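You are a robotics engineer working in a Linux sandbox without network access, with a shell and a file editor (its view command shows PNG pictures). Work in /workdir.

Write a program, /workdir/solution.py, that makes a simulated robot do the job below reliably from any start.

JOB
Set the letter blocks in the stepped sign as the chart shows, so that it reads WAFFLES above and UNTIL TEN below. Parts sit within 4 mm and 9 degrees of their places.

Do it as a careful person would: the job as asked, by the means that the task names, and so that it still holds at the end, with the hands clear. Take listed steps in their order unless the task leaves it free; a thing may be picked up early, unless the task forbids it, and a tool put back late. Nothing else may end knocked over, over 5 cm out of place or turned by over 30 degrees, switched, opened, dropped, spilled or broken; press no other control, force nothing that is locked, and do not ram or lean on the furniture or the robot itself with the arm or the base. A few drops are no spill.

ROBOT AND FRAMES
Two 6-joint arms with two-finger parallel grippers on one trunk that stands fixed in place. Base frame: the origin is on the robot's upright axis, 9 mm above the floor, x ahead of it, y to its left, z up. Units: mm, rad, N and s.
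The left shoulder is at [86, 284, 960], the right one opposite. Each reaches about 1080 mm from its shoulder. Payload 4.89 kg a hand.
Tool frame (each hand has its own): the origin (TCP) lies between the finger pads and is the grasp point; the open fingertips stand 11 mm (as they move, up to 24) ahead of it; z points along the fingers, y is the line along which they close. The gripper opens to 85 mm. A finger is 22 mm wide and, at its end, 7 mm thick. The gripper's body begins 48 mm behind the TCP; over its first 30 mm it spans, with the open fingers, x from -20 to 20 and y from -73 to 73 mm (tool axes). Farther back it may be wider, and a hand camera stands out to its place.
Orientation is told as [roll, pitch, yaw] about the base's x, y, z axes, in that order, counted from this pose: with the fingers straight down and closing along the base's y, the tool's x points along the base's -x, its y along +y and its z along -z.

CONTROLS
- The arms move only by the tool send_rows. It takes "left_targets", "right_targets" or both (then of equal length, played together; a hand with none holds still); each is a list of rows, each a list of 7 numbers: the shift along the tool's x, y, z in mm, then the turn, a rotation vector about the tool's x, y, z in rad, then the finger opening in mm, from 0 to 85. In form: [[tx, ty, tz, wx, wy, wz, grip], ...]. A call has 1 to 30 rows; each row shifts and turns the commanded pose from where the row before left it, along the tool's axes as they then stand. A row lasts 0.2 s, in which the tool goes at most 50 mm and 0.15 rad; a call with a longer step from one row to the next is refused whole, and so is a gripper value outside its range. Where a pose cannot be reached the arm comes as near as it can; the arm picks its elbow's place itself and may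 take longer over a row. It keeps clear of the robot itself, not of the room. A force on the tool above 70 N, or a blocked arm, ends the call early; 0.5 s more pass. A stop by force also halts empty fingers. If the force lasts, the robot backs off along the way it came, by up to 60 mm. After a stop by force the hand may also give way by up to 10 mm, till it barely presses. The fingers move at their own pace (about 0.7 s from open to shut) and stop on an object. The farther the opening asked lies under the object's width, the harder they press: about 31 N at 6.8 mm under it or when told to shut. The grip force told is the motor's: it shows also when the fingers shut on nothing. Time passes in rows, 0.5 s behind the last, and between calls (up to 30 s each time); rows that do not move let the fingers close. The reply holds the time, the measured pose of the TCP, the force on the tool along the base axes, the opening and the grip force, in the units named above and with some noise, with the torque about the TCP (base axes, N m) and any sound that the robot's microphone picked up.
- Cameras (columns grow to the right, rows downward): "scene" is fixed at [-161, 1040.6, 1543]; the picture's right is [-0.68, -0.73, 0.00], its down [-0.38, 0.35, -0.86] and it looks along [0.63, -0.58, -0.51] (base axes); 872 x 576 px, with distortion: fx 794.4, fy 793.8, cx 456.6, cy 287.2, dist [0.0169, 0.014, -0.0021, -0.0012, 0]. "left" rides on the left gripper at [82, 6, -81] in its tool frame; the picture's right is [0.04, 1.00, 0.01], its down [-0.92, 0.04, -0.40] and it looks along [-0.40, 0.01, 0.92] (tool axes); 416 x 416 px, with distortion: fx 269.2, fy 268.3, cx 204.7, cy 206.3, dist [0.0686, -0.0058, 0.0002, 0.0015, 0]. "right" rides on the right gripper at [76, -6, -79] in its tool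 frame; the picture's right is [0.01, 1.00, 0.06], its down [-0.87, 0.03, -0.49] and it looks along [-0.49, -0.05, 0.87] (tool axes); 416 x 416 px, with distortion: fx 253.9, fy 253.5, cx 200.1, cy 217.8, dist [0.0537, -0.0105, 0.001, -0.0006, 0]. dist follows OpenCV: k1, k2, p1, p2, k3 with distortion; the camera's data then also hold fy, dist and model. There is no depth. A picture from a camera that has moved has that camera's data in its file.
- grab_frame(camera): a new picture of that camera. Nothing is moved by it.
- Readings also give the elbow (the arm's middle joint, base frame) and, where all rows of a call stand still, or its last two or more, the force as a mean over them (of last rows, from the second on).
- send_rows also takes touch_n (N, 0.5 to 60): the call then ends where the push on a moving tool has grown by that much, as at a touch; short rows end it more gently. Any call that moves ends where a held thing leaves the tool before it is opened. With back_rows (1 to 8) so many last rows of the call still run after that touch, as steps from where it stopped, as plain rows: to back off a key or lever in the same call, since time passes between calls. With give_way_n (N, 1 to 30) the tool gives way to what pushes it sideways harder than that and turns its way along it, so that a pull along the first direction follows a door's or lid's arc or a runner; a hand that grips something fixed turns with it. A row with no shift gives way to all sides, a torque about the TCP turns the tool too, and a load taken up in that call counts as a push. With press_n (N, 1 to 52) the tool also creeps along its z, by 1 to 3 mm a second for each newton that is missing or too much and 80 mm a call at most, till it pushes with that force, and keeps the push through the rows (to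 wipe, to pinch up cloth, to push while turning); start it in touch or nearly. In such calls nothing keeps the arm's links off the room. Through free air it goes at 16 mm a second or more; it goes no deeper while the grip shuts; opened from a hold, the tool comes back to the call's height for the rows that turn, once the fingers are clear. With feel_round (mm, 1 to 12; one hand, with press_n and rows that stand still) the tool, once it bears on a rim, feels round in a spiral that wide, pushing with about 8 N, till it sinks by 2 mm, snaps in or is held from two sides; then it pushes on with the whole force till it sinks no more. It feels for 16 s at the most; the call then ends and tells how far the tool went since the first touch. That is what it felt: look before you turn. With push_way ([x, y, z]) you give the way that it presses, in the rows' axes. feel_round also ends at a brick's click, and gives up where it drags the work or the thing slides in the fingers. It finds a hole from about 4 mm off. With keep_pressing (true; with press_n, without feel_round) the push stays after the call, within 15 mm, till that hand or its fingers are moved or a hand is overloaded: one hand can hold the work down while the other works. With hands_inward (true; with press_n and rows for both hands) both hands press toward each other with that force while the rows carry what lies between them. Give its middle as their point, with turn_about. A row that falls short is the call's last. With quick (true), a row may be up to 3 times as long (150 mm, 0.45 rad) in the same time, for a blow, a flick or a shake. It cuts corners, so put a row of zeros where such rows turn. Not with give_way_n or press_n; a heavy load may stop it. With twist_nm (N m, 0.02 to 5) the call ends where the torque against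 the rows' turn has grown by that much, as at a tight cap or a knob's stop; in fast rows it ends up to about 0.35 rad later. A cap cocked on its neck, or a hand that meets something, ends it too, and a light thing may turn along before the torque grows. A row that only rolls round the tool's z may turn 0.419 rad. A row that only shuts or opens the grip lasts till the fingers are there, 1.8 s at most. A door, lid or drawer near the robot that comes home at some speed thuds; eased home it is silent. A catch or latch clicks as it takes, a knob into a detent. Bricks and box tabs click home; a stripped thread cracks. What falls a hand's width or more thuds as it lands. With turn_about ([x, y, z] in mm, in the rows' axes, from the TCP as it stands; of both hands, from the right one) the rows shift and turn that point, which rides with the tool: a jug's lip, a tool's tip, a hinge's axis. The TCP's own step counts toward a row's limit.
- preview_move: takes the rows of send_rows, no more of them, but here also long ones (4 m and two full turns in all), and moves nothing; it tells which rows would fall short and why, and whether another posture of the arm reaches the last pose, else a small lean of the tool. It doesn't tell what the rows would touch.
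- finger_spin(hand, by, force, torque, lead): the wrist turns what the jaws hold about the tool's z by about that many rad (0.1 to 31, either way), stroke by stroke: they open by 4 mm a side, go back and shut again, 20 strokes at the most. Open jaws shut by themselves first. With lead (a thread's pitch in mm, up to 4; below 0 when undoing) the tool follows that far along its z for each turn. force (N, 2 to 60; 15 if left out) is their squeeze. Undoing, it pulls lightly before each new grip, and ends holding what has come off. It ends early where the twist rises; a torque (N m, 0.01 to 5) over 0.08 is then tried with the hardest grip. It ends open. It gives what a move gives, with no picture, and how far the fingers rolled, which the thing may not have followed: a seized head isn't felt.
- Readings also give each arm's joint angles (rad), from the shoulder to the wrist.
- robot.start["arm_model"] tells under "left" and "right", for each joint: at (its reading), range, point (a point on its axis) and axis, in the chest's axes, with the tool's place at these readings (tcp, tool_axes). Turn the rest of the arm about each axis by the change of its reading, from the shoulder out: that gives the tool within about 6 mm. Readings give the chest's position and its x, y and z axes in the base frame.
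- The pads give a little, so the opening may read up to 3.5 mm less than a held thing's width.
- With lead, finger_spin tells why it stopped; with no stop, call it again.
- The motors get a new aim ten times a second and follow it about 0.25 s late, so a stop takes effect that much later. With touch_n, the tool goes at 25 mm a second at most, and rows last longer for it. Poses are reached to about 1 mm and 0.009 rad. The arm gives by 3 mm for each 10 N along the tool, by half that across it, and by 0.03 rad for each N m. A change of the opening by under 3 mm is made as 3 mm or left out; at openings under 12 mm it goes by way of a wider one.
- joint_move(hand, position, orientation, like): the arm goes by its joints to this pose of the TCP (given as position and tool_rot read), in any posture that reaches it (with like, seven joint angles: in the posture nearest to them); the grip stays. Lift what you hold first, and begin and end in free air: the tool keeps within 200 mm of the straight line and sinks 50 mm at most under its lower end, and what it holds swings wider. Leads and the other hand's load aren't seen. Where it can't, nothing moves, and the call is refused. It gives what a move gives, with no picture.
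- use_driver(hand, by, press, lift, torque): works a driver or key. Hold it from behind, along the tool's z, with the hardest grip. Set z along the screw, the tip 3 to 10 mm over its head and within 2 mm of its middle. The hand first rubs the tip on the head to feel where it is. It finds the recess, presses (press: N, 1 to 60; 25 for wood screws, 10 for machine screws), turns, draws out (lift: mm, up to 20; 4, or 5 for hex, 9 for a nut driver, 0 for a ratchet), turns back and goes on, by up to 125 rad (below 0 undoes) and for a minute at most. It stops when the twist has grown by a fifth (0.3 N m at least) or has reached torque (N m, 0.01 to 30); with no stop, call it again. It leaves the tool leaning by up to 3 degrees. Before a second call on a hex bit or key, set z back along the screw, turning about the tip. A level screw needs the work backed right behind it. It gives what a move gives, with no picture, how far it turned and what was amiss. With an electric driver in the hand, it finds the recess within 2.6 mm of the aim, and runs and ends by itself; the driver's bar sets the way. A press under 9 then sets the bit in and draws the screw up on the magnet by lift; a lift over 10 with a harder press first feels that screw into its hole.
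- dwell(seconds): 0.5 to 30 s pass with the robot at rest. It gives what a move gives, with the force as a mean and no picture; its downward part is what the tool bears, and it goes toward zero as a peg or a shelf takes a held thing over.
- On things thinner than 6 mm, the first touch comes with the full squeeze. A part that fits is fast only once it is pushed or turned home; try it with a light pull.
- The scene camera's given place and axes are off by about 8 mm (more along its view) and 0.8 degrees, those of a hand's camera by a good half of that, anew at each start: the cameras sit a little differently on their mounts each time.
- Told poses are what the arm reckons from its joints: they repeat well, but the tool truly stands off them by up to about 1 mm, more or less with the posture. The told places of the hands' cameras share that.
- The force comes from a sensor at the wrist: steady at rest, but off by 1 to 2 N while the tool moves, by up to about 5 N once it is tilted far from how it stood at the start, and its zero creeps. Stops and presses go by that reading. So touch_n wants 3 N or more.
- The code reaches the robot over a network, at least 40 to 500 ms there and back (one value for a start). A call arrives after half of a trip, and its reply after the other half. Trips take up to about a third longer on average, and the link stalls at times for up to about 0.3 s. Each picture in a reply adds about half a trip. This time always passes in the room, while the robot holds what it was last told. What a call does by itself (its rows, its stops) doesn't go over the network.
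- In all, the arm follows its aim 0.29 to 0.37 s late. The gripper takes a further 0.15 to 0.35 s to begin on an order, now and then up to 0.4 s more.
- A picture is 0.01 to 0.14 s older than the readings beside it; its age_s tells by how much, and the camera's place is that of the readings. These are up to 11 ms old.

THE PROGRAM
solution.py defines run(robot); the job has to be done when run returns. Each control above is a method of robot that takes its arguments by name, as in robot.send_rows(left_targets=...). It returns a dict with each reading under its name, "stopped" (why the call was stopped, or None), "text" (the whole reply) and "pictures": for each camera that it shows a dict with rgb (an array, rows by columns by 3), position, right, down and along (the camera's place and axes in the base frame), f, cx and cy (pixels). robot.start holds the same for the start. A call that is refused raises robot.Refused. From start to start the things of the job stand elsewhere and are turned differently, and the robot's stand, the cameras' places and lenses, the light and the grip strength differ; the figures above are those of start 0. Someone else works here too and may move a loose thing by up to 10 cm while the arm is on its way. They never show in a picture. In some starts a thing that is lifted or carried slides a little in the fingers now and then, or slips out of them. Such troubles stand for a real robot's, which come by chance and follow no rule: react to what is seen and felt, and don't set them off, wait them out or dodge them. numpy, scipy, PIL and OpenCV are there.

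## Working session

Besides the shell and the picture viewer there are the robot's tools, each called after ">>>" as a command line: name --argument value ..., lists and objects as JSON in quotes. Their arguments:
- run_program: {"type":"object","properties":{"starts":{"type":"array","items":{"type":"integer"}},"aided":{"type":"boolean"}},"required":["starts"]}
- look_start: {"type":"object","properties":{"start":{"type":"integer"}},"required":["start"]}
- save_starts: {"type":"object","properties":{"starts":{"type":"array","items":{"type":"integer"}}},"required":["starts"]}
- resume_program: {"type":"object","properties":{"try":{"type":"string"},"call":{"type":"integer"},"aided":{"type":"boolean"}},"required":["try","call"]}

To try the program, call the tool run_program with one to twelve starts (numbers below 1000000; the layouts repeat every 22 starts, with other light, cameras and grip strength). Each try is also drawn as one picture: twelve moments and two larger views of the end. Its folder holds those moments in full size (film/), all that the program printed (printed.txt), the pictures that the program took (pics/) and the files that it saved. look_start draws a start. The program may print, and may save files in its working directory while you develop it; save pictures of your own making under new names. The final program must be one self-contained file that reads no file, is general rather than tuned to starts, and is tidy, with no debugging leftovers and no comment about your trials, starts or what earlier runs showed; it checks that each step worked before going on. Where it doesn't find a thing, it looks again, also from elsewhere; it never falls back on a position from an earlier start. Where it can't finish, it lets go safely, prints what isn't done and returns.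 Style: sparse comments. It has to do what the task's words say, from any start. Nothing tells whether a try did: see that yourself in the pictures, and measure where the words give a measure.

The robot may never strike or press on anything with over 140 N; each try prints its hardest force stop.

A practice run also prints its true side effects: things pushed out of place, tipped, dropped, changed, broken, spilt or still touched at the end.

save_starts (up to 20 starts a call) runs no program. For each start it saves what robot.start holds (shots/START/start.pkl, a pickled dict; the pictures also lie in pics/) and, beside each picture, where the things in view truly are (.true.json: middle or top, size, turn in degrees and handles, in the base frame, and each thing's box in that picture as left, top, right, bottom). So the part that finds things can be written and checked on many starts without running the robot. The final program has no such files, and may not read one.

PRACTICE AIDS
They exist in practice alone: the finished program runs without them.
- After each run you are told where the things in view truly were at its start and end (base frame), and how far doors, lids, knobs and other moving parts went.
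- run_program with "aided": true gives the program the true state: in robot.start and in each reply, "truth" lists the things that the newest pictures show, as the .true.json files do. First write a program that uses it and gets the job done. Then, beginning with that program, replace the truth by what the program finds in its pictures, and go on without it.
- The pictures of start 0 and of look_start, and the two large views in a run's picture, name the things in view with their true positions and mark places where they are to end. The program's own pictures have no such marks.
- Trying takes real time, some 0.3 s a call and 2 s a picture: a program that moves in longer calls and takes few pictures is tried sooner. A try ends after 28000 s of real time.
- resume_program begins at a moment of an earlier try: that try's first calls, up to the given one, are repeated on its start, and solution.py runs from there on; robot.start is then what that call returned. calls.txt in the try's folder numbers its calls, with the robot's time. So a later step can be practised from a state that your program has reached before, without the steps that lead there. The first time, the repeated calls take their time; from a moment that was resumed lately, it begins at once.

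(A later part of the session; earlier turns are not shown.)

```bash
cd /workdir; cat src/p6_arm.py
```

```text
# ---------------------------------------------------------------- moving an arm

OPEN, SHUT = 85.0, 0.0


class Arm:
    FINGER_SPARE, HAND_SPARE = 1.0, 6.0

    def __init__(self, robot, name):
        self.robot, self.name = robot, name
        self.shape = Kinematics(robot.start["arm_model"][name], np.array(robot.start["chest position"]))
        self.camera, self.told_shoulder = Camera(), self.shape.shoulder
        self.note(robot.start)
        self.grip, self.link_spare = OPEN, 12.0
        self.view = self.look()
        self.window = ndimage.binary_erosion(self.view.clear, iterations=25)
        self.told_mount = inverse(self.tool) @ self.view.told
        lens, along = self.told_mount[:3, 3], self.told_mount[:3, 2]
        self.hand_balls = np.array(
            [(0, y, -68, 22) for y in (-25, 0, 25)] + [(0, y, -92, 26) for y in (-22, 22)]
            + [(0, 0, z, 41) for z in (-112, -135)] + [(-44, y, z, 19) for y in (-10, 10) for z in (-104, -124)]
            + [(*(lens - 14 * along), 24), (*(lens * 0.7 - 50 * Z), 16)], float)

    @property
    def mount(self):
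        return self.told_mount @ self.camera.mount(self.camera.correction)

    @property
    def posture(self):
        return self.shape.solve(self.tool)[0]

    @property
    def holds(self):
        return self.grip == SHUT and self.gap > 5

    def note(self, reply):
        axes = Rotation.from_euler("xyz", reply[self.name + "_tool_rot"]).as_matrix() @ FINGERS_DOWN
        self.tool = pose(reply[self.name + "_position"] + self.camera.correction[6:], axes)
        self.shape.shoulder = self.told_shoulder + self.camera.correction[6:]
        self.gap = float(reply[self.name + "_finger_gap"])
        self.force = np.array(reply[self.name + "_contact_force"], float)

    def look(self):
        picture = self.robot.grab_frame(camera=self.name)["pictures"][self.name]
        return View(picture, self.camera, self.tool, self.gap)

    def balls(self, postures, gap, load=None):
        """Centres and radii, with room to spare, of balls for the hand with its load and for the links."""
        groups = [finger_balls(gap) + [0, 0, 0, self.FINGER_SPARE], self.hand_balls + [0, 0, 0, self.HAND_SPARE]]
        hand = np.vstack(groups if load is None else groups + [load])
        links, radii = self.shape.link_balls(postures)
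        return (apply(self.shape.tool_pose(postures), hand[:, :3]), hand[:, 3]), (links, radii + self.link_spare)

    def clearance(self, postures, boxes, gap, load=None):
        """The room that the hand and the links have in each posture."""
        return np.array([room(*balls, boxes) for balls in self.balls(postures, gap, load)])

    def outline(self, posture):
        """Boxes round the arm in a posture, for the other arm to keep off."""
        axes = turn(posture[0] * Z)
        return [Box.between(pose(axes=axes), (centres @ axes - radii[:, None]).min(0) - 10,
                            (centres @ axes + radii[:, None]).max(0) + 10)
                for centres, radii in self.balls(posture, OPEN)]

    def send(self, tools, grip=None, **options):
        """Sends one row for each pose and tells why the arm stopped, if it did."""
        self.grip = self.grip if grip is None else float(np.clip(grip, SHUT, OPEN))
        for first in range(0, len(tools), 30):
            part = np.array([self.tool, *tools[first:first + 30]])
            steps = inverse(part[:-1]) @ part[1:]
            rows = np.column_stack([steps[:, :3, 3], Rotation.from_matrix(steps[:, :3, :3]).as_rotvec(),
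                                    np.full(len(steps), self.grip)])
            try:
                reply = self.robot.send_rows(**{self.name + "_targets": rows.tolist()}, **options)
            except self.robot.Refused as refusal:
                raise Trouble(f"a move was refused: {refusal}") from None
            self.note(reply)
            if reply["stopped"]:
                return reply["stopped"]
        return None

    def line(self, goal, step=25.0, start=None):
        """Poses along a straight line, drawn in where they are out of reach."""
        start = self.tool if start is None else start
        swing = Rotation.from_matrix(start[:3, :3].T @ goal[:3, :3]).as_rotvec()
        shift = goal[:3, 3] - start[:3, 3]
        count = int(max(norm(shift) / step, norm(swing) / 0.13)) + 1
        shares = np.arange(1, count + 1)[:, None] / count
        tools = pose(start[:3, 3] + shares * shift, start[:3, :3] @ turn(shares * swing))
        return list(self.shape.tool_pose(self.shape.solve(tools)[0]))

    def follow(self, tools, grip=None, **options):
        """Goes through poses in free air and makes sure that the hand has arrived."""
        way = [self.tool, *tools]
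        stopped = self.send(tools, grip, **options)
        if stopped and "blocked" in stopped:
            passed = np.argmin([np.dot(difference(self.tool, tool), (1, 300)) for tool in way])
            back = way[max(passed - 1, 0)::-1]
            self.send(self.line(back[0]) + back)
            self.link_spare += 15
        elif not stopped and norm(self.force) > 15:
            # Rows count from the commanded pose, which lies beyond what the hand has met.
            met, self.tool = self.tool, tools[-1]
            stopped = self.send(self.line(met)) or "it met something"
        distance, angle = difference(self.tool, tools[-1])
        if not stopped and (distance > 3 or angle > 0.03):
            self.send([self.tool] * 3)
            distance, angle = difference(self.tool, tools[-1])
        if stopped or distance > 8 or angle > 0.08:
            why = stopped.split(";")[0].split(": ")[-1] if stopped else "it fell short"
            raise Trouble(f"the {self.name} hand stopped: {why}", self.tool[:3, 3])

    def rise(self):
        """Lifts the hand off whatever it touches."""
        self.send(self.line(lifted(self.tool), 15))

        self.send([self.tool] * 2, opening)

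    def route(self, goal, boxes, gap, load=None):
        """Tool poses along a clear way to a posture, or None."""
        start = self.posture
        ends = self.clearance(np.array([start, goal]), boxes, gap, load)
        rises = [np.array([0, -up - back / 2, back, 0, 0, 0])
                 for back in (0, 0.5, 1.0) for up in (0, 0.05, 0.1, 0.18, 0.3)]
        pairs = sorted(itertools.product(rises, repeat=2), key=lambda pair: -pair[0][1] - pair[1][1])
        for first, second in pairs:
            corners = [start, start + first, goal + second, goal]
            postures = np.vstack([start] + [self.leg(a, b) for a, b in zip(corners, corners[1:]) if (a != b).any()])
            tools = self.shape.tool_pose(postures)
            if (postures[:, 1] < min(-0.6, start[1])).any() or (postures[:, 2] > 2.7).any():
                continue
            travel = np.concatenate([[0], np.cumsum(norm(np.diff(tools[:, :3, 3], axis=0)))])
            wanted = np.minimum(ends[0, 0] + 0.15 * travel, ends[0, 1] + 0.15 * (travel[-1] - travel))
            hand, links = self.clearance(postures, boxes, gap, load)
            if (hand >= np.minimum(20, wanted) - 2).all() and links.min() >= min(0, ends[1].min()) - 3:
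                return list(tools[2::2]) + [tools[-1]]
        return None

    def leg(self, start, end):
        """Postures from one to another, two for each row, with a halt at the end."""
        shares = np.linspace(0, 1, 13)
        tools = self.shape.tool_pose(start + shares[:, None] * (end - start))
        steps = inverse(tools[:-1]) @ tools[1:]
        effort = np.maximum(norm(steps[:, :3, 3]) / 42, Rotation.from_matrix(steps[:, :3, :3]).magnitude() / 0.135)
        effort = np.concatenate([[0], np.cumsum(np.maximum(effort, np.abs(end - start)[:3].max() / 12 / 0.14))])
        shares = np.interp(np.linspace(0, effort[-1], 2 * int(effort[-1] + 1) + 1), effort, shares)
        return start + np.concatenate([shares[1:], [1, 1]])[:, None] * (end - start)

    def viewpoints(self, target, distances, slants):
        """Camera poses that show a point and that the arm can take, with their postures."""
        rows = grid(np.arange(16) * np.pi / 8, np.radians(slants), np.arange(10) * np.pi / 5, (0, 0.35), distances)
        axes = turn(rows[:, :1] * Z) @ turn(rows[:, 1:2] * Y) @ turn(rows[:, 2:3] * Z) @ FINGERS_DOWN
        cameras = pose(target - rows[:, 4:] * axes[:, :, 2], axes @ turn(rows[:, 3:4] * X))
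        tools = cameras @ inverse(self.mount)
        postures, fine = self.shape.solve(tools)
        elbow, pitch, roll = postures[:, 2:5].T
        fine &= (tools[:, 2, 2] < -0.5) & (elbow > 0.3) & (pitch < 0.5) & (np.abs(roll) < 0.8)
        return cameras[fine], postures[fine]

    def would_show(self, cameras, points):
        """Whether each point would be well inside the picture from each camera pose, with the fingers open."""
        local = apply(inverse(cameras), points)
        return (local[..., 2] > 50) & (sample(self.window, self.view.pixels(local)) > 0.5)


# ---------------------------------------------------------------- planning how to move a block

LIFT = 65.0
Move = namedtuple("Move", "cost block arm grip width opening twist goal final")


def lifted(tools):
    return shifted(tools, LIFT * Z)


def backed_off(tools):
    along = tools[..., :3, 2]
    return shifted(tools, -LIFT * along + 40 * (1 + along[..., 2:]) * Z)


class Planner:
    """Finds a chain of moves that brings a block to a goal, by way of free places on the table if need be."""

    PLAY = 11.0
    RESTS = pose(axes=turn(np.pi / 2 * np.array([0 * X, Y, -Y, X, -X, 2 * Y])))

    def __init__(self, block, boxes, spots, spot_costs):
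        self.block, self.size, self.boxes, self.spots, self.spot_costs = block, block.size, boxes, spots, spot_costs
        self.free_standing = abs(block.frame[2, 2]) > 0.99 and block.centre[2] - spots[0, 2] < self.size[2] / 2 + 3
        usual = list(self.usual_grips())
        if not np.isfinite(self.adopt(usual)).any() and not self.free_standing:
            odd = list(self.odd_grips())
            self.adopt(usual + [odd[index] for index in np.argsort(self.adopt(odd))[:40]])

    def usual_grips(self):
        """Rows of the fingertips' middle, their way, the closing axis, a cost and whether they may come askew."""
        size, axis = self.size, np.eye(3)
        for (closing, entry), side, tilt in itertools.product(
                itertools.permutations(range(3), 2), (1, -1), np.radians(np.arange(-60, 61, 7.5))):
            along = turn(tilt * axis[closing]) @ axis[entry] * -side
            tip = side * size / 2 * axis[entry] + along * (20 - 7 * abs(tilt))
            beyond = tip * np.sign(along) + 11 * np.abs(np.cross(axis[closing], along)) - (size / 2 - 2.5)
            tip -= np.sign(along) * np.maximum(beyond, 0) * (np.abs(along) > 0.45)
            cost = (0.6, 0.0, 1.0)[closing] + 0.4 * (entry != 2 or side != 1)
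            yield tip, along, closing, cost, cost == 0
        # Grips on an upper corner reach farthest.
        for side, tilt in itertools.product((1, -1), np.radians(np.arange(30, 57, 3.75))):
            along = turn(side * tilt * Y) @ -Z
            yield size * (side / 4, 0, 0.5) + along * (17 - 7 * tilt), along, 1, 1.6, True

    def odd_grips(self):
        """Shallow grips all round the block, for where only a part of it can be got at."""
        for closing, axis in enumerate(np.eye(3)):
            halves = (self.size / 2 - ROUNDING) * (1 - axis)
            face = grid(*[np.arange(0.5 - half, half) if half else [0] for half in halves])
            for along in turn(np.arange(48)[:, None] * np.pi / 24 * axis) @ np.roll(axis, 1):
                across = np.cross(axis, along)
                for aside, area in itertools.product(np.arange(-27, 28, 2), (45, 80, 140)):
                    depths = np.sort(face[np.abs(face @ across - aside) < 11] @ along)
                    if len(depths) > area and depths[area] - depths[0] < 14:
                        yield aside * across + depths[area] * along, along, closing, 1 + 100 / area, False

    def adopt(self, rows):
        """Takes these grips, each both ways round, as the ones to plan with, and tells what each costs at present."""
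        tips, alongs, closing, self.grip_costs, self.twistable = (np.repeat(column, 2, 0) for column in zip(*rows))
        ways, self.widths = np.eye(3)[closing] * np.tile([[1], [-1]], (len(rows), 1)), self.size[closing]
        axes = np.stack([np.cross(ways, alongs), ways, alongs], -1)
        self.grips = pose(tips - fingertip(self.widths)[:, None] * alongs, axes)
        costs = np.min([self.costs(arm, self.block.frame[None])[0] for arm in self.boxes], 0) + self.grip_costs
        return costs.reshape(-1, 2).min(1)

    def opening(self, width, twist):
        return min(OPEN, width + self.PLAY + self.size[0] * abs(np.sin(twist)))

    def strain(self, arm, tools, width, opening):
        """How awkward it is to take hold or let go in each tool pose; endless where it can't be done."""
        costs = np.arccos(np.clip(-tools[:, 2, 2], -1, 1))
        for poses, gap, short in ((tools, opening, -1.5), (tools, width, 0), (shifted(tools, 20 * Z), width, -0.5),
                                  (shifted(tools, -25 * tools[:, :3, 2]), opening, 1),
                                  (lifted(tools), width, 25), (backed_off(tools), opening, 25)):
            postures, fine = arm.shape.solve(poses, short)
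            costs[~fine] = np.inf
            fine = np.isfinite(costs)
            if fine.any():
                hand, links = arm.clearance(postures[fine], self.boxes[arm], gap)
                costs[fine] += np.where(np.minimum(hand, links) > 0, 0.08, np.inf) * (
                    0.01 + 2 * ramp(hand, 8, 0) + 2 * ramp(links, 40, 0) + ramp(postures[fine, 2], 0.5, 0.16)
                    + ramp(np.abs(postures[fine, 5]), 2.6, 2.95))
        return costs

    def costs(self, arm, frames, wanted=True, twist=0.0):
        """The strain of each wanted grip on a block in each pose."""
        tools = frames[:, None] @ self.grips
        costs = np.full(tools.shape[:2], np.inf)
        for width in self.size:
            chosen = wanted & (self.widths == width) & (tools[..., 2, 2] < -0.45) & (np.abs(tools[..., 2, 1]) < 0.75)
            if chosen.any():
                costs[chosen] = self.strain(arm, tools[chosen], width, self.opening(width, twist))
        return costs

    def places(self, count, rests):
        """Block poses on the first free spots, and what speaks against each."""
        rows = grid(range(len(self.spots[:count])), np.arange(12) * np.pi / 6, range(rests))
        numbers, rests = rows[:, 0].astype(int), self.RESTS[rows[:, 2].astype(int)]
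        frames = flat_pose(*self.spots[numbers].T, rows[:, 1]) @ rests
        return shifted(frames, np.abs(rests[:, 2, :3]) @ self.size[:, None] / 2 * Z), self.spot_costs[numbers]

    def to_pocket(self, seat):
        ends = {arm: self.costs(arm, seat[None], self.grip_costs == 0) for arm in self.boxes}
        best = min(end.min() for end in ends.values())
        ends = {arm: np.where(end < best + 0.45, 2 * end, np.inf) for arm, end in ends.items()}
        return self.first_move(seat[None], ends, True)

    def to_places(self, goals, costs):
        return self.first_move(goals, {arm: self.costs(arm, goals) + costs[:, None] for arm in self.boxes}, False)

    def to_view(self):
        """Toward a place where the block stands upright and faces the robot."""
        goals, costs = self.places(12, 1)
        return self.to_places(goals, costs + goals[:, 0, 3] / 200 - goals[:, 0, 1])

    def aside(self, move, skip):
        """A goal for a block that is already held, on none of the first spots that are to be skipped."""
        goals, costs = self.places(24, 6)
        costs = costs + self.strain(move.arm, goals @ move.grip, move.width, move.opening) + 2 * (goals[:, 2, 2] < 0.9)
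        goals, costs = goals.reshape(len(self.spots), -1, 4, 4), costs.reshape(len(self.spots), -1)
        spots = np.flatnonzero(costs.min(1) < costs.min() + 1.5)
        if not len(spots):
            raise Trouble("there is no room to put a block down")
        spot = spots[skip % len(spots)]
        return goals[spot, np.argmin(costs[spot])]

    def drag(self, shifts):
        """An arm, a pose of its shut fingertips on the block and a shift after which it can be taken, or None."""
        frame = self.block.frame
        grips = sum(np.isfinite(self.costs(arm, shifted(frame, shifts))).sum(1) for arm in self.boxes)
        order = np.argsort(norm(shifts) / 60 - np.log1p(np.minimum(grips, 20)))
        top = np.eye(3)[np.argmax(np.abs(frame[2, :3]))]
        points = np.unique(grid(*[(-0.25, 0, 0.25)] * 3) * (1 - top), axis=0) + top * np.sign(frame[2, :3]) / 2
        rows = grid(np.arange(16) * np.pi / 8, np.radians((3, 13, 23, 33, 45)), np.arange(4) * np.pi / 2)
        axes = turn(rows[:, :1] * Z) @ turn(rows[:, 1:2] * Y) @ turn(rows[:, 2:] * Z) @ FINGERS_DOWN
        lowest = -np.sign(axes[:, 2].round(3)) * (11, 7.5, fingertip(SHUT))
        tools = (pose(apply(frame, points * self.size)[:, None], axes) @ pose(-lowest)).reshape(-1, 4, 4)
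        off_centre = np.repeat(norm(points), len(axes))
        starts = {arm: self.strain(arm, tools, SHUT, SHUT) + 3 * off_centre for arm in self.boxes}
        for shift, (arm, costs) in itertools.product(shifts[order[grips[order] > 0][:80]], starts.items()):
            fine = np.flatnonzero(np.isfinite(costs))
            for share in np.linspace(1, 0, int(norm(shift) / 15) + 1, endpoint=False):
                if len(fine):
                    fine = fine[np.isfinite(self.strain(arm, shifted(tools[fine], share * shift), SHUT, SHUT))]
            if len(fine):
                return arm, tools[fine[np.argmin(costs[fine])]], shift
        return None

    def first_move(self, goals, ends, exact):
        """The first move of the shortest chain; ends holds each arm's strain for each goal and grip.

        Fingers that come askew turn a standing block as they shut. That extends the reach but is not exact.
        """
        block = self.block
        twists = sorted(np.arange(-6, 7) / 8, key=abs) if self.free_standing else [0.0]
        picks = {arm: self.grip_costs + np.vstack([
            self.costs(arm, nudged(block.frame, twist * Z)[None], self.twistable | (twist == 0), twist) + 8 * abs(twist)
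            for twist in twists]) for arm in self.boxes}
        tables = {}
        for stage, (count, rests) in enumerate([(24, 1), (9, 6), (9, 6), (9, 6), (0, 0)]):
            moves = []
            for arm, end in ends.items():
                totals = picks[arm] + end.min(0)
                if exact and stage == 0:
                    totals[int(block.frame[2, 2] > 0.9999):] = np.inf
                twist, grip = np.unravel_index(np.argmin(totals), totals.shape)
                width = self.widths[grip]
                moves.append(Move(totals.min(), block, arm, self.grips[grip], width, self.opening(width, twists[twist]),
                                  twists[twist], goals[np.argmin(end[:, grip])], stage == 0))
            move = min(moves, key=lambda move: move.cost)
            if np.isfinite(move.cost):
                return move
            if not count or not all(np.isfinite(list(costs.values())).any() for costs in (picks, ends)):
                return None
            goals, costs = self.places(count, rests)
            if rests not in tables:
                tables[rests] = {arm: self.costs(arm, goals) for arm in self.boxes}
            onward = np.min([(table + self.grip_costs + ends[arm].min(0)).min(1)
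                             for arm, table in tables[rests].items()], 0)
            ends = {arm: table + (onward + costs + 3)[:, None] for arm, table in tables[rests].items()}
```

```bash
cd /workdir; cat src/p7_job.py
```

```text
# ---------------------------------------------------------------- looking over the table

class Scene:
    """What is known of the things on the table, and the looking that finds it out."""

    NEAR = 150.0

    def __init__(self, robot):
        self.arms = [Arm(robot, "left"), Arm(robot, "right")]
        self.views = [arm.view for arm in self.arms]
        self.table = self.chart = self.sign = None
        self.racks, self.loose, self.seated = [], [], {}
        self.parked, self.used_pockets = set(), set()
        self.sign_lost = True

    @property
    def blocks(self):
        return self.loose + list(self.seated.values())

    def other(self, arm):
        return self.arms[arm is self.arms[0]]

    def rest_posture(self, arm):
        return np.array([self.table.yaw + (0.25 if arm.name == "left" else 0.0), -0.4, 2.0, 0, 0, 0])

    def things(self, *without):
        return self.chart.boxes() + self.sign.boxes() + [block.box for block in self.blocks if block not in without]

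    def furniture(self, arm):
        other, side = self.other(arm), np.sign(arm.shape.shoulder[1])
        trunk = [Box(pose((0, -250 * side, 1000)), (190, 280, 700)), Box(pose((0, 0, 600)), (190, 300, 490))]
        chart = [Box(box.frame, box.half + (12, 4, 4)) for box in self.chart.boxes()]
        return self.table.boxes() + chart + trunk + other.outline(self.rest_posture(other))

    def low_zone(self):
        """The space over the table in which something may stand unseen."""
        return Box(self.table.frame, (*self.table.half, BLOCK[2] + (ROW_Z[1] if self.sign_lost else 4)))

    def off_limits(self, arm):
        pockets = [Box(self.sign.seat(index), BLOCK * self.sign.scale / 2) for index in self.used_pockets]
        return self.furniture(arm) + [self.low_zone()] + self.things() + pockets

    def travel(self, arm, posture, grip=None, load=None):
        other, gap = self.other(arm), max(arm.gap, grip or 0)
        boxes = self.off_limits(arm) + other.outline(other.posture)
        if arm.clearance(arm.posture[None], [self.low_zone()] + self.things(), gap, load)[0] < 0:
            arm.rise()
        tools = arm.route(posture, boxes, gap, load)
        if tools is None:
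            raise Trouble(f"there is no clear way for the {arm.name} arm")
        self.parked.discard(arm)
        arm.follow(tools, grip)

    def park(self, arm):
        if arm not in self.parked:
            self.travel(arm, self.rest_posture(arm))
            self.parked.add(arm)

    def reach(self, arm, tool, grip=None, load=None):
        self.park(self.other(arm))
        self.travel(arm, arm.shape.solve(tool)[0], grip, load)

    def take(self, arm):
        self.views.append(arm.look())
        return self.views[-1]

    def look_at(self, target, worth, distances, slants, arms=None):
        """Takes the most worthwhile picture of a point; worth rates camera poses, 0 being useless."""
        options = []
        for arm in arms or self.arms:
            cameras, postures = arm.viewpoints(target, distances, slants)
            if len(cameras):
                effort = np.abs(postures - arm.posture).max(1) + 3 * (self.other(arm) not in self.parked)
                values = worth(arm, cameras) / (1 + 0.05 * effort)
                for view in self.views:
                    values *= 0.1 + 0.9 * ramp(norm(cameras[:, :3, 3] - view.eye), 0, 40)
                best = np.argsort(-values)[:600]
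                hand, links = arm.clearance(postures[best], self.off_limits(arm), OPEN)
                best = best[(values[best] > 0) & (hand > 20) & (links > 15)]
                options += [(values[index], arm, postures[index]) for index in best[:2]]
        for _, arm, posture in sorted(options, key=lambda option: -option[0]):
            try:
                self.reach(arm, arm.shape.tool_pose(posture), OPEN)
                return self.take(arm)
            except Trouble as trouble:
                print("While looking:", trouble)
        return None

    def look_round(self, rise, yaws):
        """Pans both cameras over the table, with the wrists near where they stand."""
        for arm in self.arms:
            wrist = arm.tool[:3, 3] - arm.shape.tool * arm.tool[:3, 2]
            wrist[2] = arm.shape.shoulder[2] + rise
            for yaw in yaws:
                axes = turn(yaw * Z) @ turn(-0.35 * Y) @ FINGERS_DOWN
                goal = pose(wrist + arm.shape.tool * axes[:, 2], axes)
                arm.follow(arm.line(goal, 40) + [goal])
                self.take(arm)
            self.relearn(arm)

    def relearn(self, arm):
        views = [view for view in self.views if view.camera is arm.camera]
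        arm.camera.learn_colours(views)
        for view in views:
            view.refresh()

    def find_furniture(self):
        """Finds table, chart and sign, looking from new places till that works."""
        for rise, yaws in ((370, (-0.45, 0.65)), (430, (1.0, 0.1, -0.8)), (340, (-0.2, 0.4))):
            try:
                for arm in self.arms if self.sign else ():
                    self.park(arm)
                self.parked.clear()
                self.look_round(rise, yaws)
                self.table = Table(self.views, AHEAD[2])
                self.chart = Chart(self.views, self.table)
                self.sign = Sign.find(self.views, self.table, self.chart.boxes())
                if self.sign and self.calibrate():
                    return
            except Trouble as trouble:
                print("While looking:", trouble)
        raise Trouble("the sign was not found")

    def view_sign(self, earlier=(), arms=None, distances=(190, 240, 300, 380, 460)):
        """Takes a sharp picture of the pockets that differs from the earlier ones."""
        mouths, step = self.sign.mouths(), self.sign.boxes()[2:]

        def worth(arm, cameras):
            eyes = cameras[:, None, :3, 3]
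            shown = arm.would_show(cameras, mouths) & ~hidden(step, eyes, mouths, -0.2)
            value = (shown * unit(eyes - mouths)[..., 2] ** 2 / norm(eyes - mouths)).sum(1)
            for view in earlier:
                swing = Rotation.from_matrix(view.frame[:3, :3].T @ cameras[:, :3, :3]).magnitude()
                value *= (0.05 + swing.clip(0, 1.6)) * (0.3 + ramp(norm(eyes[:, 0] - view.eye), 0, 150))
            return value

        return self.look_at(mouths.mean(0), worth, distances, (5, 15, 25, 35, 45), arms)

    def calibrate(self):
        """Measures the sign, the table's height and the cameras' seats from several views of the sign."""
        views, good = [], []
        for arm in sorted(self.arms, key=lambda arm: norm(arm.shape.shoulder - self.sign.state[:3])):
            own = []
            while sum(view in good for view in own) < 5 and len(own) < 8:
                distances = (400, 460) if len(own) == 2 else (190, 240, 300) if good else (300, 380)
                view = self.view_sign(own, [arm], distances) or self.view_sign(own, [arm])
                if view is None:
                    break
                own.append(view)
                views.append(view)
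                if not good:
                    self.sign = Sign.find(own, self.table, self.chart.boxes()) or self.sign
                good = self.sign.calibrate(views)
            self.relearn(arm)
        log("cal", len(good), len(views), self.sign.state * [1, 1, 1, 1, 100])  # DEV
        if len(good) < 3:
            return False
        self.sign.state = Sign.counted_off(Sign.scorer(self.views, self.chart.boxes()), self.sign.state)
        self.sign_lost = False
        self.table = Table(self.views, self.sign.state[2])
        self.chart = Chart(self.views, self.table)
        return True

    def cover(self, spots):
        """Takes pictures till each spot has been seen to be bare, or seen well from two places."""
        blockers = self.chart.boxes() + self.sign.boxes()
        spots = spots[np.min([box.distance(spots) for box in blockers], 0) > 12] + 8 * Z

        def sharp(eyes):
            rays = eyes - spots
            return (norm(rays) < 450) & (unit(rays)[..., 2] > 0.72) & ~hidden(blockers, eyes, spots)

        for _ in range(14):
            for view in self.views:
                spots = spots[np.prod(view.at(cv2.erode(view.green, np.ones((7, 7))), spots), 0) < 0.5]
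            count, first_eye = np.zeros(len(spots)), np.full(spots.shape, 1e4)
            for view in self.views:
                seen = view.shows(view.project(spots), 12) & sharp(view.eye) & (norm(first_eye - view.eye) > 80)
                first_eye[seen & (count == 0)] = view.eye
                count += seen
            spots, first_eye, need = spots[count < 2], first_eye[count < 2], 2 - count[count < 2]
            if need.sum() < 3:
                return
            near = norm(spots[:, None] - spots) < 170
            group = near[np.argmax(near @ need)]

            def worth(arm, cameras):
                eyes = cameras[:, None, :3, 3]
                return (arm.would_show(cameras, spots) & sharp(eyes) & (norm(first_eye - eyes) > 85)) @ need - 1

            if not self.look_at(np.average(spots, 0, need * group), worth, (260, 340), (5, 20, 35)):
                spots = spots[~group]

    def read_blocks(self, blocks):
        """Takes pictures of the blocks' faces till their letters are plain or can't be seen any better."""
        looks = Counter()
        while True:
            for block, view in itertools.product(blocks, self.views):
                block.read(view, self.things(block))
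            unread = [block for block in blocks if not block.letter and looks[block] < 4]
            if not unread:
                return
            faces = [(block, way) for block in unread if norm(block.centre - unread[0].centre) < 300
                     for way in (0, 2) if block.odds[way:way + 2].max() > block.odds.max() - 4]

            def worth(arm, cameras):
                eyes = cameras[:, :3, 3]
                gains = np.array([arm.would_show(cameras, block.box.corners()).all(1) * ramp(
                    block.legibility(way, eyes, self.things(block)) - 0.6 * block.sharpness[way], 0.15, 0.7)
                    for block, way in faces])
                return gains.sum(0) * np.sqrt(gains[[block is unread[0] for block, _ in faces]].sum(0))

            looks[unread[0]] += 1 if self.look_at(unread[0].centre, worth, (170, 230, 300), (10, 25, 40, 55)) else 4

    def evidence(self, views):
        return Evidence(views, self.table, self.chart, self.sign, self.racks)

    def spots(self, step, places=()):
        """Spots of the table within reach, near some places if any are given."""
        spots = self.table.spots(step, 12)
        keep = np.min([norm((spots - arm.shape.shoulder)[:, :2]) for arm in self.arms], 0) < 1130
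        if places:
            keep &= np.min([norm((spots - place)[:, :2]) for place in places], 0) < self.NEAR
        return spots[keep & (self.chart.boxes()[1].distance(spots) > 3)]

    def open_pockets(self):
        """The pockets still to fill, those first that are hardest to reach."""
        reach = np.min([norm(self.sign.mouths() - arm.shape.shoulder) for arm in self.arms], 0)
        return [index for index in np.argsort(-reach) if POCKETS[index][0] != " " and index not in self.seated]

    def sits_in(self, block, index):
        """Whether a block is rightly set in a pocket; an unread one passes where the right one was put."""
        distance, angle = difference(block.frame, self.sign.seat(index))
        if not block.letter:
            return distance < POCKET[2] / 2 and block.upright and index in self.used_pockets
        return distance < POCKET[2] / 2 and angle < 0.25 and block.letter == POCKETS[index][0]

    def lacking(self):
        """How many letters are still needed and have not been found."""
        needed = Counter(POCKETS[index][0] for index in self.open_pockets())
        return sum((needed - Counter(block.letter for block in self.loose)).values())

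    def unread(self):
        """The unread blocks, but for those that stand in a rack."""
        return [block for block in self.loose if not block.letter
                and not (block.upright and hidden(self.racks, block.centre, block.centre - 200 * Z))]

    def survey(self, places=()):
        """Finds and reads the blocks, near some places if any are given."""
        known = list(self.loose)
        self.cover(self.spots(20, places))
        if not places:
            self.racks = find_racks(self.views, self.table, self.chart.boxes() + self.sign.boxes())
        for _ in range(2):
            evidence, count = self.evidence(self.views), len(self.views)
            self.loose = [block for block in self.loose if not evidence.denies(block)]
            self.loose += evidence.find(self.spots(5, places), self.blocks)
            self.read_blocks(self.loose)
            if count == len(self.views):
                break
        for block in [block for block in self.loose if block not in known]:
            log(f"{evidence.outlined(block, self.blocks):.2f}"[1:])  # DEV
            if evidence.outlined(block, self.blocks) < (0.55 if block.letter else 0.7) or not block.upright:
                self.inspect(block.centre, block)
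        log("susp", len(evidence.suspects), self.lacking())  # DEV
        for spot in evidence.suspects[:8]:
            missed = self.lacking() > len(self.unread()) or (places and set(self.loose) <= set(known))
            if missed and all(block.box.distance(spot) > 12 for block in self.loose):
                self.inspect(spot)
        self.note_seated()

    def note_seated(self):
        for index, block in itertools.product(self.open_pockets(), self.loose):
            if index not in self.seated and self.sits_in(block, index):
                self.loose.remove(block)
                self.seated[index] = block
                self.used_pockets.add(index)

    def inspect(self, spot, supposed=None):
        """Looks at a spot from all round, for a block that may be askew, and corrects what was supposed there."""
        views, points = [], spot + (CORNERS + Z) * (20, 20, 10)

        def worth(arm, cameras):
            eyes = cameras[:, :3, 3]
            swings = [norm(unit(eyes - spot) - unit(view.eye - spot)) for view in views]
            novelty = np.min([np.ones(len(eyes)), *swings], 0)
            free = np.mean(~hidden(self.things(supposed), eyes[:, None], points), 1)
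            return arm.would_show(cameras, points).all(1) * free ** 2 * novelty / norm(eyes - spot)

        for _ in range(4):
            views += filter(None, [self.look_at(spot, worth, (170, 230, 300), (10, 25, 40, 55))])
        evidence = self.evidence(views)
        block = evidence.find_askew(spot, [block for block in self.blocks if block is not supposed])
        if supposed:
            if supposed.box.distance(block.box.corners()).max() < 2.5 if block else (
                    not views or evidence.outlined(supposed, self.blocks) > 0.45):
                return
            self.loose.remove(supposed)
        if block:
            self.loose.append(block)
            self.read_blocks([block])

    def survey_afresh(self, places=()):
        self.views = []
        if not places or self.sign.boxes()[0].distance(np.array(places)).min() < self.NEAR:
            for _ in range(3):
                self.view_sign(self.views)
            if self.views and not self.track_sign(self.views[0], 0.6):
                self.find_sign_again()
        self.survey(places)

    def track_sign(self, view, least, held=(), guesses=()):
        """Takes over the sign's pose from a view, and tells whether enough of its edges bear that out."""
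        blockers = [*held, *(block.box for block in self.blocks)]
        self.sign.state[2] = self.table.height
        fits = [self.sign.fitted(view, (2, 2, 0.2, 0.01), (5, 3, 2), guess, blockers, self.seated)
                for guess in (self.sign.state, *guesses)]
        supports = [edges.support(scaled(state)) * (edges.sought >= 15) for state, edges in fits]
        log(f"sign {max(supports):.2f}")  # DEV
        self.sign_lost = max(supports) < least
        if not self.sign_lost:
            self.set_sign(fits[np.argmax(supports)][0])
        return not self.sign_lost

    def set_sign(self, state):
        self.sign.state = state
        for index, block in self.seated.items():
            block.frame = self.sign.seat(index)

    def find_sign_again(self):
        self.views, before = [], self.sign.state
        for _ in range(3):
            self.view_sign(self.views, None, (380, 460))
        if self.views:
            guesses = self.sign.nearby(self.views, self.chart.boxes(), self.seated)
            self.set_sign(guesses[0])
            if self.track_sign(self.view_sign() or self.views[0], 0.42, (), [before, *guesses[1:]]):
                return
        self.set_sign(before)
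        raise Trouble("the sign was not found")
```

```bash
cd /workdir; cat src/p8_set.py final_run.py; cat final.py
```

```text
# ---------------------------------------------------------------- setting the blocks

class Job(Scene):
    def __init__(self, robot):
        super().__init__(robot)
        self.move = None
        self.doubts = []
        self.tries = Counter()
        self.given_up = set()
        self.shunned = []

    def free_spots(self, block):
        """Well spread spots to put a block down on, the best first, and what speaks against each."""
        spots = self.table.spots(15, 45)
        space = np.min([box.distance(spots) for box in self.things(block) + self.racks + self.shunned], 0)
        reach = np.array([norm((spots - arm.shape.shoulder)[:, :2]) for arm in self.arms])
        costs = ramp(space, 75, 30) + ramp(self.table.inset(spots), 110, 45)
        chosen = []
        for index in np.argsort(costs + reach.sum(0) / 400):
            if space[index] > 34 and (norm(spots[chosen] - spots[index]) > 70).all():
                chosen.append(index)
        return spots[chosen[:24]], costs[chosen[:24]]

    def planner(self, block, *ignored):
        boxes = {arm: self.furniture(arm) + self.things(block, *ignored) + self.racks for arm in self.arms}
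        return Planner(block, boxes, *self.free_spots(block))

    def sight(self, block, view):
        """Makes sure that a loose block is where it is thought to be, and measures it closely."""
        evidence, before = self.evidence([view]), block.frame
        step, _ = climb(lambda steps: np.subtract(*evidence.sums(nudged(before, steps))),
                        np.zeros(3), (1.5, 1.5, 0.08), 2)
        fits = []
        for start in (before, nudged(before, step)):
            block.frame = start
            fits.append((evidence.outlined(block, self.blocks), block.frame))
        support, block.frame = max(fits, key=lambda fit: fit[0])
        distance, angle = difference(before, block.frame)
        log(f"see {distance:.1f} {angle:.2f} {support:.2f}")  # DEV
        if support < (0.75 if evidence.denies(block) else 0.55) or distance > 8 or angle > 0.4:
            self.loose.remove(block)
            self.shunned.append(block.box)
            raise Trouble("a block is not where it was", block.centre)

    def pick(self, move):
        arm, block = move.arm, move.block
        self.reach(arm, backed_off(nudged(block.frame, move.twist * Z) @ move.grip), move.opening)
        self.sight(block, arm.look())
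        self.loose.remove(block)
        tool = nudged(block.frame, move.twist * Z) @ move.grip
        near = shifted(tool, -28 * tool[:3, 2])
        met = arm.send(arm.line(near, 5) + arm.line(tool, 5, near), touch_n=6)
        if not met:
            arm.set_grip(SHUT)
        if met or abs(arm.gap - move.width) > 4:
            self.let_go(arm, max(arm.gap, move.opening) + 3 * (not met))
            raise Trouble("the fingers " + ("met something" if met else "missed a block"), block.centre)
        self.move = move._replace(grip=move.grip @ pose((inverse(tool) @ arm.tool)[:3, 3] * [1, 0, 1]))
        arm.follow(arm.line(lifted(arm.tool)))

    def carry(self, goal):
        """Brings the held block over its goal and looks at how it sits in the fingers."""
        arm, block, grip = self.move.arm, self.move.block, self.move.grip
        points = apply(inverse(grip), grid((-0.32, 0, 0.32), [0], (-0.38, -0.1, 0.15, 0.38)) * block.size)
        self.reach(arm, lifted(goal @ grip), load=np.column_stack([points, np.full(len(points), 8.0)]))
        if not arm.holds:
            raise Trouble("a block slipped out", arm.tool[:3, 3])
        view = arm.look()
        self.move = self.move._replace(grip=block.held(view, grip, arm.gap))
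        return view

    @staticmethod
    def let_go(arm, opening):
        arm.set_grip(opening)
        clear = shifted(arm.tool, -25 * arm.tool[:3, 2])
        arm.send(arm.line(clear, 13) + arm.line(backed_off(arm.tool), 20, clear))

    def put_down(self, goal):
        view = self.carry(goal)
        arm, block, tool = self.move.arm, self.move.block, goal @ self.move.grip
        points = grid(*goal[:2, 3:] + np.arange(-26, 27, 4), [self.table.height])
        pale, seen = view.at(view.pale, points)
        covered = np.sum(seen & (pale > 0.5) & ~hidden(self.things() + self.racks + [block.box], view.eye, points, 6))
        log(f"cov {covered}")  # DEV
        if covered > 15:
            self.shunned.append(Box(goal, block.size / 2))
            raise Trouble("something lies where a block was to go", goal[:3, 3])
        near = shifted(tool, 10 * Z)
        arm.send(arm.line(near, 5) + arm.line(shifted(tool, -8 * Z), 1.5, near), touch_n=4)
        log(f"down {(arm.tool - tool)[2, 3]:.1f}")  # DEV
        if (arm.tool - tool)[2, 3] > 22 or not arm.holds:
            raise Trouble("a block could not be put down", goal[:3, 3])
        block.frame = goal
        self.loose.append(block)
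        self.let_go(arm, self.move.width + Planner.PLAY)
        self.sight(block, arm.look())

    def set_aside(self):
        """Puts a block that is still in the fingers on a free spot."""
        if not (self.move and self.move.arm.holds):
            return False
        self.move.arm.rise()
        if self.move.arm.holds:
            self.tries["aside"] += 1
            self.put_down(self.planner(self.move.block).aside(self.move, self.tries["aside"] - 1))
        self.tries["aside"] = 0
        return True

    @staticmethod
    def work_in(arm, home):
        """Lowers the held block into its pocket, trying all round if it lands on the rim; tells whether it is in."""
        def height():
            return (arm.tool - home)[2, 3]

        shifts = grid(np.arange(-3, 4) * 1.5, np.arange(-2, 3) * 1.1)
        shifts = shifts[np.argsort(norm(shifts / (1.5 + 2 * norm(home[:2, 2]), 1)))[:17]]
        top, lift = height(), []
        for shift in shifts @ np.array([np.cross(Z, home[:3, 1]), home[:3, 1]]):
            above = shifted(home, shift + top * Z)
            arm.send(lift + [above] + arm.line(shifted(home, shift - 2 * Z), 1.5, above), touch_n=10)
            log(f"in {height():.1f}")  # DEV
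            if not (arm.holds and -5 < height() - POCKET[2] < 6):
                break
            top = max(height(), POCKET[2]) + 3
            lift = [shifted(arm.tool, (top - height()) * Z)] * 2
        if arm.holds and 2.5 < height() < POCKET[2] - 5:
            arm.send([arm.tool] * 8, press_n=9, push_way=(-home[2, :3]).tolist())
            log(f"PRESSED {height():.1f}")  # DEV
        return height() < POCKET[2] - 5

    def aim(self, view, least):
        held = Box(view.tool @ inverse(self.move.grip), self.move.block.size / 2)
        if not self.track_sign(view, least, [held]):
            raise Trouble("the sign is no longer where it was")

    def insert(self, index):
        arm, block = self.move.arm, self.move.block
        for _ in range(2):
            self.aim(self.carry(self.sign.seat(index)), 0.55 if self.tries[index] < 3 else 0.3)
            above = shifted(self.sign.seat(index) @ self.move.grip, (POCKET[2] + 7) * Z)
            arm.follow(arm.line(above, 5, shifted(above, (arm.tool - above)[2, 3] * Z)), touch_n=6)
            self.aim(arm.look(), 0.3)
            if self.work_in(arm, self.sign.seat(index) @ self.move.grip):
                break
            arm.rise()
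        else:
            raise Trouble("a block would not go into its pocket", arm.tool[:3, 3])
        self.used_pockets.add(index)
        self.let_go(arm, self.move.width + Planner.PLAY)
        block.frame = self.sign.seat(index)
        support = self.evidence([arm.look()]).outlined(block, self.blocks)
        log(f"ok {support:.2f}")  # DEV
        block.frame = self.sign.seat(index)
        if support < 0.4:
            self.loose.append(Block(block.frame, block.size))
            raise Trouble("a block did not stay in its pocket", block.centre)
        self.seated[index] = block

    def transfer(self, move, index=None):
        log(f"\n#{len(SPY.calls)} {move.block.letter}{index} {move.arm.name[0]} c{move.cost:.1f} w{move.width:.0f} t{np.degrees(np.arccos(-0.9999 * (move.goal @ move.grip)[2, 2])):.0f} tw{move.twist} {'F' if move.final else move.goal[:2, 3].round()}")  # DEV
        self.pick(move)
        if move.final and index is not None:
            self.insert(index)
        else:
            self.put_down(move.goal)

    def next_pockets(self):
        """The open pockets of the low row, else of the high one, whose blocks bar the hand from the low row."""
        pockets = [index for index in self.open_pockets() if index not in self.given_up]
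        return [index for index in pockets if index < len(LINES[0])] or pockets

    def is_clear(self, index):
        """Whether no loose block lies in or over a pocket."""
        shaft = Box(shifted(self.sign.seat(index), 20 * Z), BLOCK * self.sign.scale / 2 + 20 * Z)
        return all(sunk(block.frame[None], block.size, [shaft]) < 1 for block in self.loose)

    def suiting(self, *pockets):
        letters = {POCKETS[index][0] for index in pockets if self.tries[index] < 15}
        return [block for block in self.loose if block.letter in letters]

    def fill(self):
        """Moves a block into a pocket, or to a place from which it can go there."""
        for index in sorted(filter(self.is_clear, self.next_pockets()), key=lambda index: self.tries[index] // 5):
            moves = [self.planner(block).to_pocket(self.sign.seat(index)) for block in self.suiting(index)]
            if any(moves):
                self.tries[index] += 1
                self.transfer(min(filter(None, moves), key=lambda move: move.cost), index)
                return True
        return False

    def stand_free(self, blocks):
        """Moves the first of some blocks that can be taken to a free spot, and reads it there."""
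        for block in blocks:
            move = self.tries[block] < 3 and self.planner(block).to_view()
            if move:
                self.tries[block] += 1
                self.transfer(move)
                self.views = []
                self.read_blocks([block])
                return True
        return False

    def on_sign(self):
        return [block for block in self.loose if self.sign.boxes()[0].hides(block.centre, block.centre - 200 * Z)]

    def maybe_needed(self):
        return self.unread() if self.lacking() else []

    def clear_sign(self):
        return self.stand_free(self.on_sign())

    def turn_unread(self):
        return self.stand_free(self.maybe_needed())

    def make_room(self):
        """Moves a block that is needed later out of the way of one that can't be taken."""
        needed = self.suiting(*self.open_pockets())
        for index in filter(self.is_clear, self.next_pockets()):
            for block in self.suiting(index):
                others = sorted(needed, key=lambda other: norm(other.centre - block.centre))[1:7]
                groups = (others[count::-1] for count in range(len(others)))
                in_the_way = (group for group in groups if self.planner(block, *group).to_pocket(self.sign.seat(index)))
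                if self.stand_free(next(in_the_way, [])):
                    return True
        return False

    def take_back(self):
        """Counts the blocks round one that is stuck on the sign as not set, so that they are taken out."""
        for block in self.on_sign() if self.open_pockets() and self.tries["back"] < 3 else ():
            around = sorted(self.seated, key=lambda index: norm(self.seated[index].centre - block.centre))[:7]
            for group in (around[:count + 1] for count in range(len(around))):
                if self.planner(block, *map(self.seated.get, group)).to_view():
                    self.tries["back"] += 1
                    self.loose += map(self.seated.pop, group)
                    return True
        return False

    def slides(self, block):
        """The shifts along the table that nothing stands in the way of."""
        ways = turn((self.sign.state[3] + np.arange(48)[:, None] * np.pi / 24) * Z) @ X
        shifts = ways[:, None] * np.arange(0, 250, 8)[:, None]
        depths = sunk(shifted(block.frame, shifts.reshape(-1, 3)), block.size, self.things(block) + self.racks)
        free = depths.reshape(len(ways), -1) < min(depths[0] + 0.5, 4)
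        free &= self.table.inset(block.centre + shifts) >= min(self.table.inset(block.centre) - 1, 50)
        return shifts[:, 3::3][np.logical_and.accumulate(free, 1)[:, 3::3]]

    def drag(self, block, arm, tool, shift):
        log(f"\n#{len(SPY.calls)} DRAG {block.letter} {arm.name[0]}", block.centre.round(), shift.round(), tool[:3, 2])  # DEV
        before = block.centre
        self.reach(arm, backed_off(tool), OPEN)
        self.sight(block, arm.look())
        self.loose.remove(block)
        self.doubts += [block.centre, block.centre + shift]
        tool = shifted(tool, block.centre - before)
        near = shifted(tool, 12 * Z)
        arm.set_grip(SHUT)
        push = max(6 + arm.force[2], 1)
        met = arm.send(arm.line(near, 5) + arm.line(shifted(tool, -6 * Z), 1.5, near), touch_n=4)
        log(f"met {(arm.tool - tool)[2, 3]:.1f}", arm.force)  # DEV
        if met and (arm.tool - tool)[2, 3] < 10:
            arm.send([arm.tool] * 4 + arm.line(shifted(arm.tool, shift), max(4, norm(shift) / 25)),
                     press_n=push, push_way=(-tool[2, :3]).tolist())
            log(SPY.last["stopped"], arm.force, (arm.tool - tool)[:3, 3])  # DEV
        arm.rise()

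    def drag_out(self):
        """Drags a fallen block that the fingers can't get round over the table to where they can."""
        for block in self.suiting(*self.next_pockets()) + self.maybe_needed():
            fallen = block.box.corners()[:, 2].min() < self.table.height + 3 and abs(block.frame[2, 2]) < 0.99
            shifts = self.slides(block) if fallen and self.tries["drag", len(self.seated)] < 6 else []
            plan = len(shifts) and self.planner(block).drag(shifts)
            if plan:
                self.tries["drag", len(self.seated)] += 1
                self.drag(block, *plan)
                return True
        return False

    def search(self):
        """Looks over the whole table again; if that has not helped, gives up the pockets in hand."""
        if not self.next_pockets():
            return False
        self.tries["search", len(self.seated)] += 1
        if self.tries["search", len(self.seated)] > 2:
            self.given_up.update(self.next_pockets())
        else:
            self.loose = []
            self.survey_afresh()
        return True

    def read_back(self):
        """Reads the sign afresh; what is plainly not as it should be counts as not set."""
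        self.tries["reading"] += 1
        if self.tries["reading"] > 3:
            return False
        self.views = []
        self.seated = {index: Block(self.sign.seat(index), block.size) for index, block in self.seated.items()}
        self.read_blocks(list(self.seated.values()))
        evidence, fits = self.evidence(self.views), {index: copy.copy(block) for index, block in self.seated.items()}
        supports = {index: evidence.outlined(block, [*fits.values(), *self.loose]) for index, block in fits.items()}
        doubtful = [index for index, block in fits.items()
                    if (not self.sits_in(block, index) if block.letter else 0 < supports[index] < 0.4)]
        log("\nback", "".join(b.letter or "?" for _, b in sorted(self.seated.items())), len(self.views), doubtful, f"{min(supports.values(), default=0):.2f}", np.max([difference(b.frame, self.sign.seat(i)) for i, b in fits.items()], 0))  # DEV
        if len(doubtful) > 3 and self.tries["reading"] == 1:
            self.sign_lost = True
            return True
        for index in doubtful:
            self.loose.append(self.seated.pop(index))
            self.inspect(self.loose[-1].centre, self.loose[-1])
        self.read_blocks(self.on_sign())
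        self.note_seated()
        return len(self.seated) < len(fits)

    def look_again(self):
        """Looks for the sign if it has moved, and over the places where something went amiss."""
        if self.sign_lost:
            self.find_sign_again()
        elif self.doubts:
            self.survey_afresh(self.doubts)
            self.doubts = []
        else:
            return False
        return True

    def work(self):
        """Again and again takes the first step that has something to do."""
        self.find_furniture()
        self.survey()
        log(len(self.views), "views", "".join(sorted(b.letter or "?" for b in self.loose)))  # DEV
        surveyed(self)  # DEV
        steps = (self.set_aside, self.look_again, self.clear_sign, self.fill, self.turn_unread, self.make_room,
                 self.drag_out, self.take_back, self.search, self.read_back)
        setbacks = 0
        for _ in range(150):
            try:
                if setbacks > 7 or not any(step() for step in steps):
                    return
                setbacks = 0
            except Exception as trouble:
                print("Setback:", trouble)
                assert isinstance(trouble, Trouble)  # DEV
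                self.doubts += getattr(trouble, "places", [])
                setbacks += 1

    def withdraw(self):
        """Puts down what is still held and takes both hands away from the work."""
        for step, *arguments in [(self.set_aside,)] * 3 + [(self.park, arm) for arm in self.arms] * 2:
            try:
                step(*arguments)
            except Trouble as trouble:
                print("While withdrawing:", trouble)
def run(robot):
    job = Job(robot)
    try:
        job.work()
    except Exception as trouble:
        print("Stopped:", trouble)
    if job.sign:
        job.withdraw()
    text = "".join("_" if index in job.open_pockets() else letter for index, (letter, _) in enumerate(POCKETS))
    below, above = text[:len(LINES[0])], text[len(LINES[0]):]
    print("Not done:" if "_" in text else "Done:", f"the sign reads {above} above and {below} below.")
import glob,re,ast,collections
code=''.join(open(p).read() for p in sorted(glob.glob('/workdir/src/p*.py'))).rstrip()+'\n\n\n'+open('/workdir/final_run.py').read()
code=''.join(l for l in code.splitlines(True) if '# DEV' not in l)
code=re.sub(r'\n*\n(# -{10})',r'\n\n\n\1',code)
open('/workdir/solution.py','w').write(code)
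T=ast.parse(code);used=collections.Counter();defs=set()
for n in ast.walk(T):
    if isinstance(n,ast.Name): (used.update([n.id]) if isinstance(n.ctx,ast.Load) else defs.add(n.id))
    if isinstance(n,ast.Attribute): (used.update([n.attr]) if isinstance(n.ctx,ast.Load) else defs.add(n.attr))
    if isinstance(n,(ast.FunctionDef,ast.ClassDef)): defs.add(n.name)
    if isinstance(n,ast.alias): defs.add(n.asname or n.name)
print('unused',[d for d in defs if not used[d]])
for f in ast.walk(T):
    if isinstance(f,ast.FunctionDef):
        L={n.id for n in ast.walk(f) if isinstance(n,ast.Name) and isinstance(n.ctx,ast.Load)};S={n.id for n in ast.walk(f) if isinstance(n,ast.Name) and isinstance(n.ctx,ast.Store)}|{a.arg for a in f.args.args}
        if S-L-{'_'}: print(f.name,S-L-{'_'})
print(len(code.splitlines()),'lines; longest',max(map(len,code.splitlines())),[w for w in ('log(','SPY','truth','open(') if re.search(r'(?<![\w.])'+re.escape(w),code)])
```

```bash
cd /workdir; for i in $(seq 1 50); do [ -f /tmp/bash_jobs.1000/f97f7a52ccae/rc ] && break; sleep 10; done; tail -c 900 /tmp/bash_jobs.1000/f97f7a52ccae/stdout; echo; python3 final.py; md5sum solution.py
```

```text
2 0.87 0.65 6,14,6;  135 18 1.6 0.89 0.81 6,6,6;  134 18 1.2 0.91 0.87 6,6,6;  136 18 1.6 0.85 0.72 6,6,6;  139 18 1.9 0.86 0.75 6,6,6;  145 18 1.1 0.87 0.81 6,6,6;  156 18 1.1 0.91 0.81 6,6,6;  157 18 1.4 0.89 0.81 6,6,6;  141 18 1.3 0.88 0.74 6,6,6;  140 18 1.1 0.91 0.77 6,6,6;  143 18 0.6 0.86 0.81 6,6,6;  142 18 1.3 0.87 0.83 6,6,6;  148 18 1.8 0.87 0.73 6,6,6;  144 20 1.4 0.81 0.46 6,6,6,6,6;  156 18 1.4 0.89 0.78 6,6,6;  153 18 1.4 0.88 0.76 6,6,6;  170 18 1.2 0.85 0.71 6,6,6;  146 18 1.3 0.90 0.82 6,6,6;  178 18 1.7 0.89 0.74 6,6,-0;  175 18 1.9 0.88 0.82 6,6,6;  160 18 1.1 0.92 0.74 6,6,6 | 18 1.1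 0.92 0.80 6,14,6;  158 18 1.9 0.89 0.80 6,6,6;  2009 18 1.9 0.83 0.71 6,6,6;  2009 18 2.7 0.82 0.65 6,6,6;  161 18 2.2 0.85 0.69 6,6,6;  2004 18 1.6 0.90 0.77 6,6,6;  2011 18 1.2 0.91 0.78 6,6,6;  2010 18 1.2 0.91 0.74 6,6,6;  2013 18 1.4 0.84 0.71 6,6,6;  2012 18 1.7 0.84 0.76 6,6,6;  
unused ['_', 'run']
2148 lines; longest 120 []
e8ce8849416b2112f6497d46657d5dd6  solution.py
```

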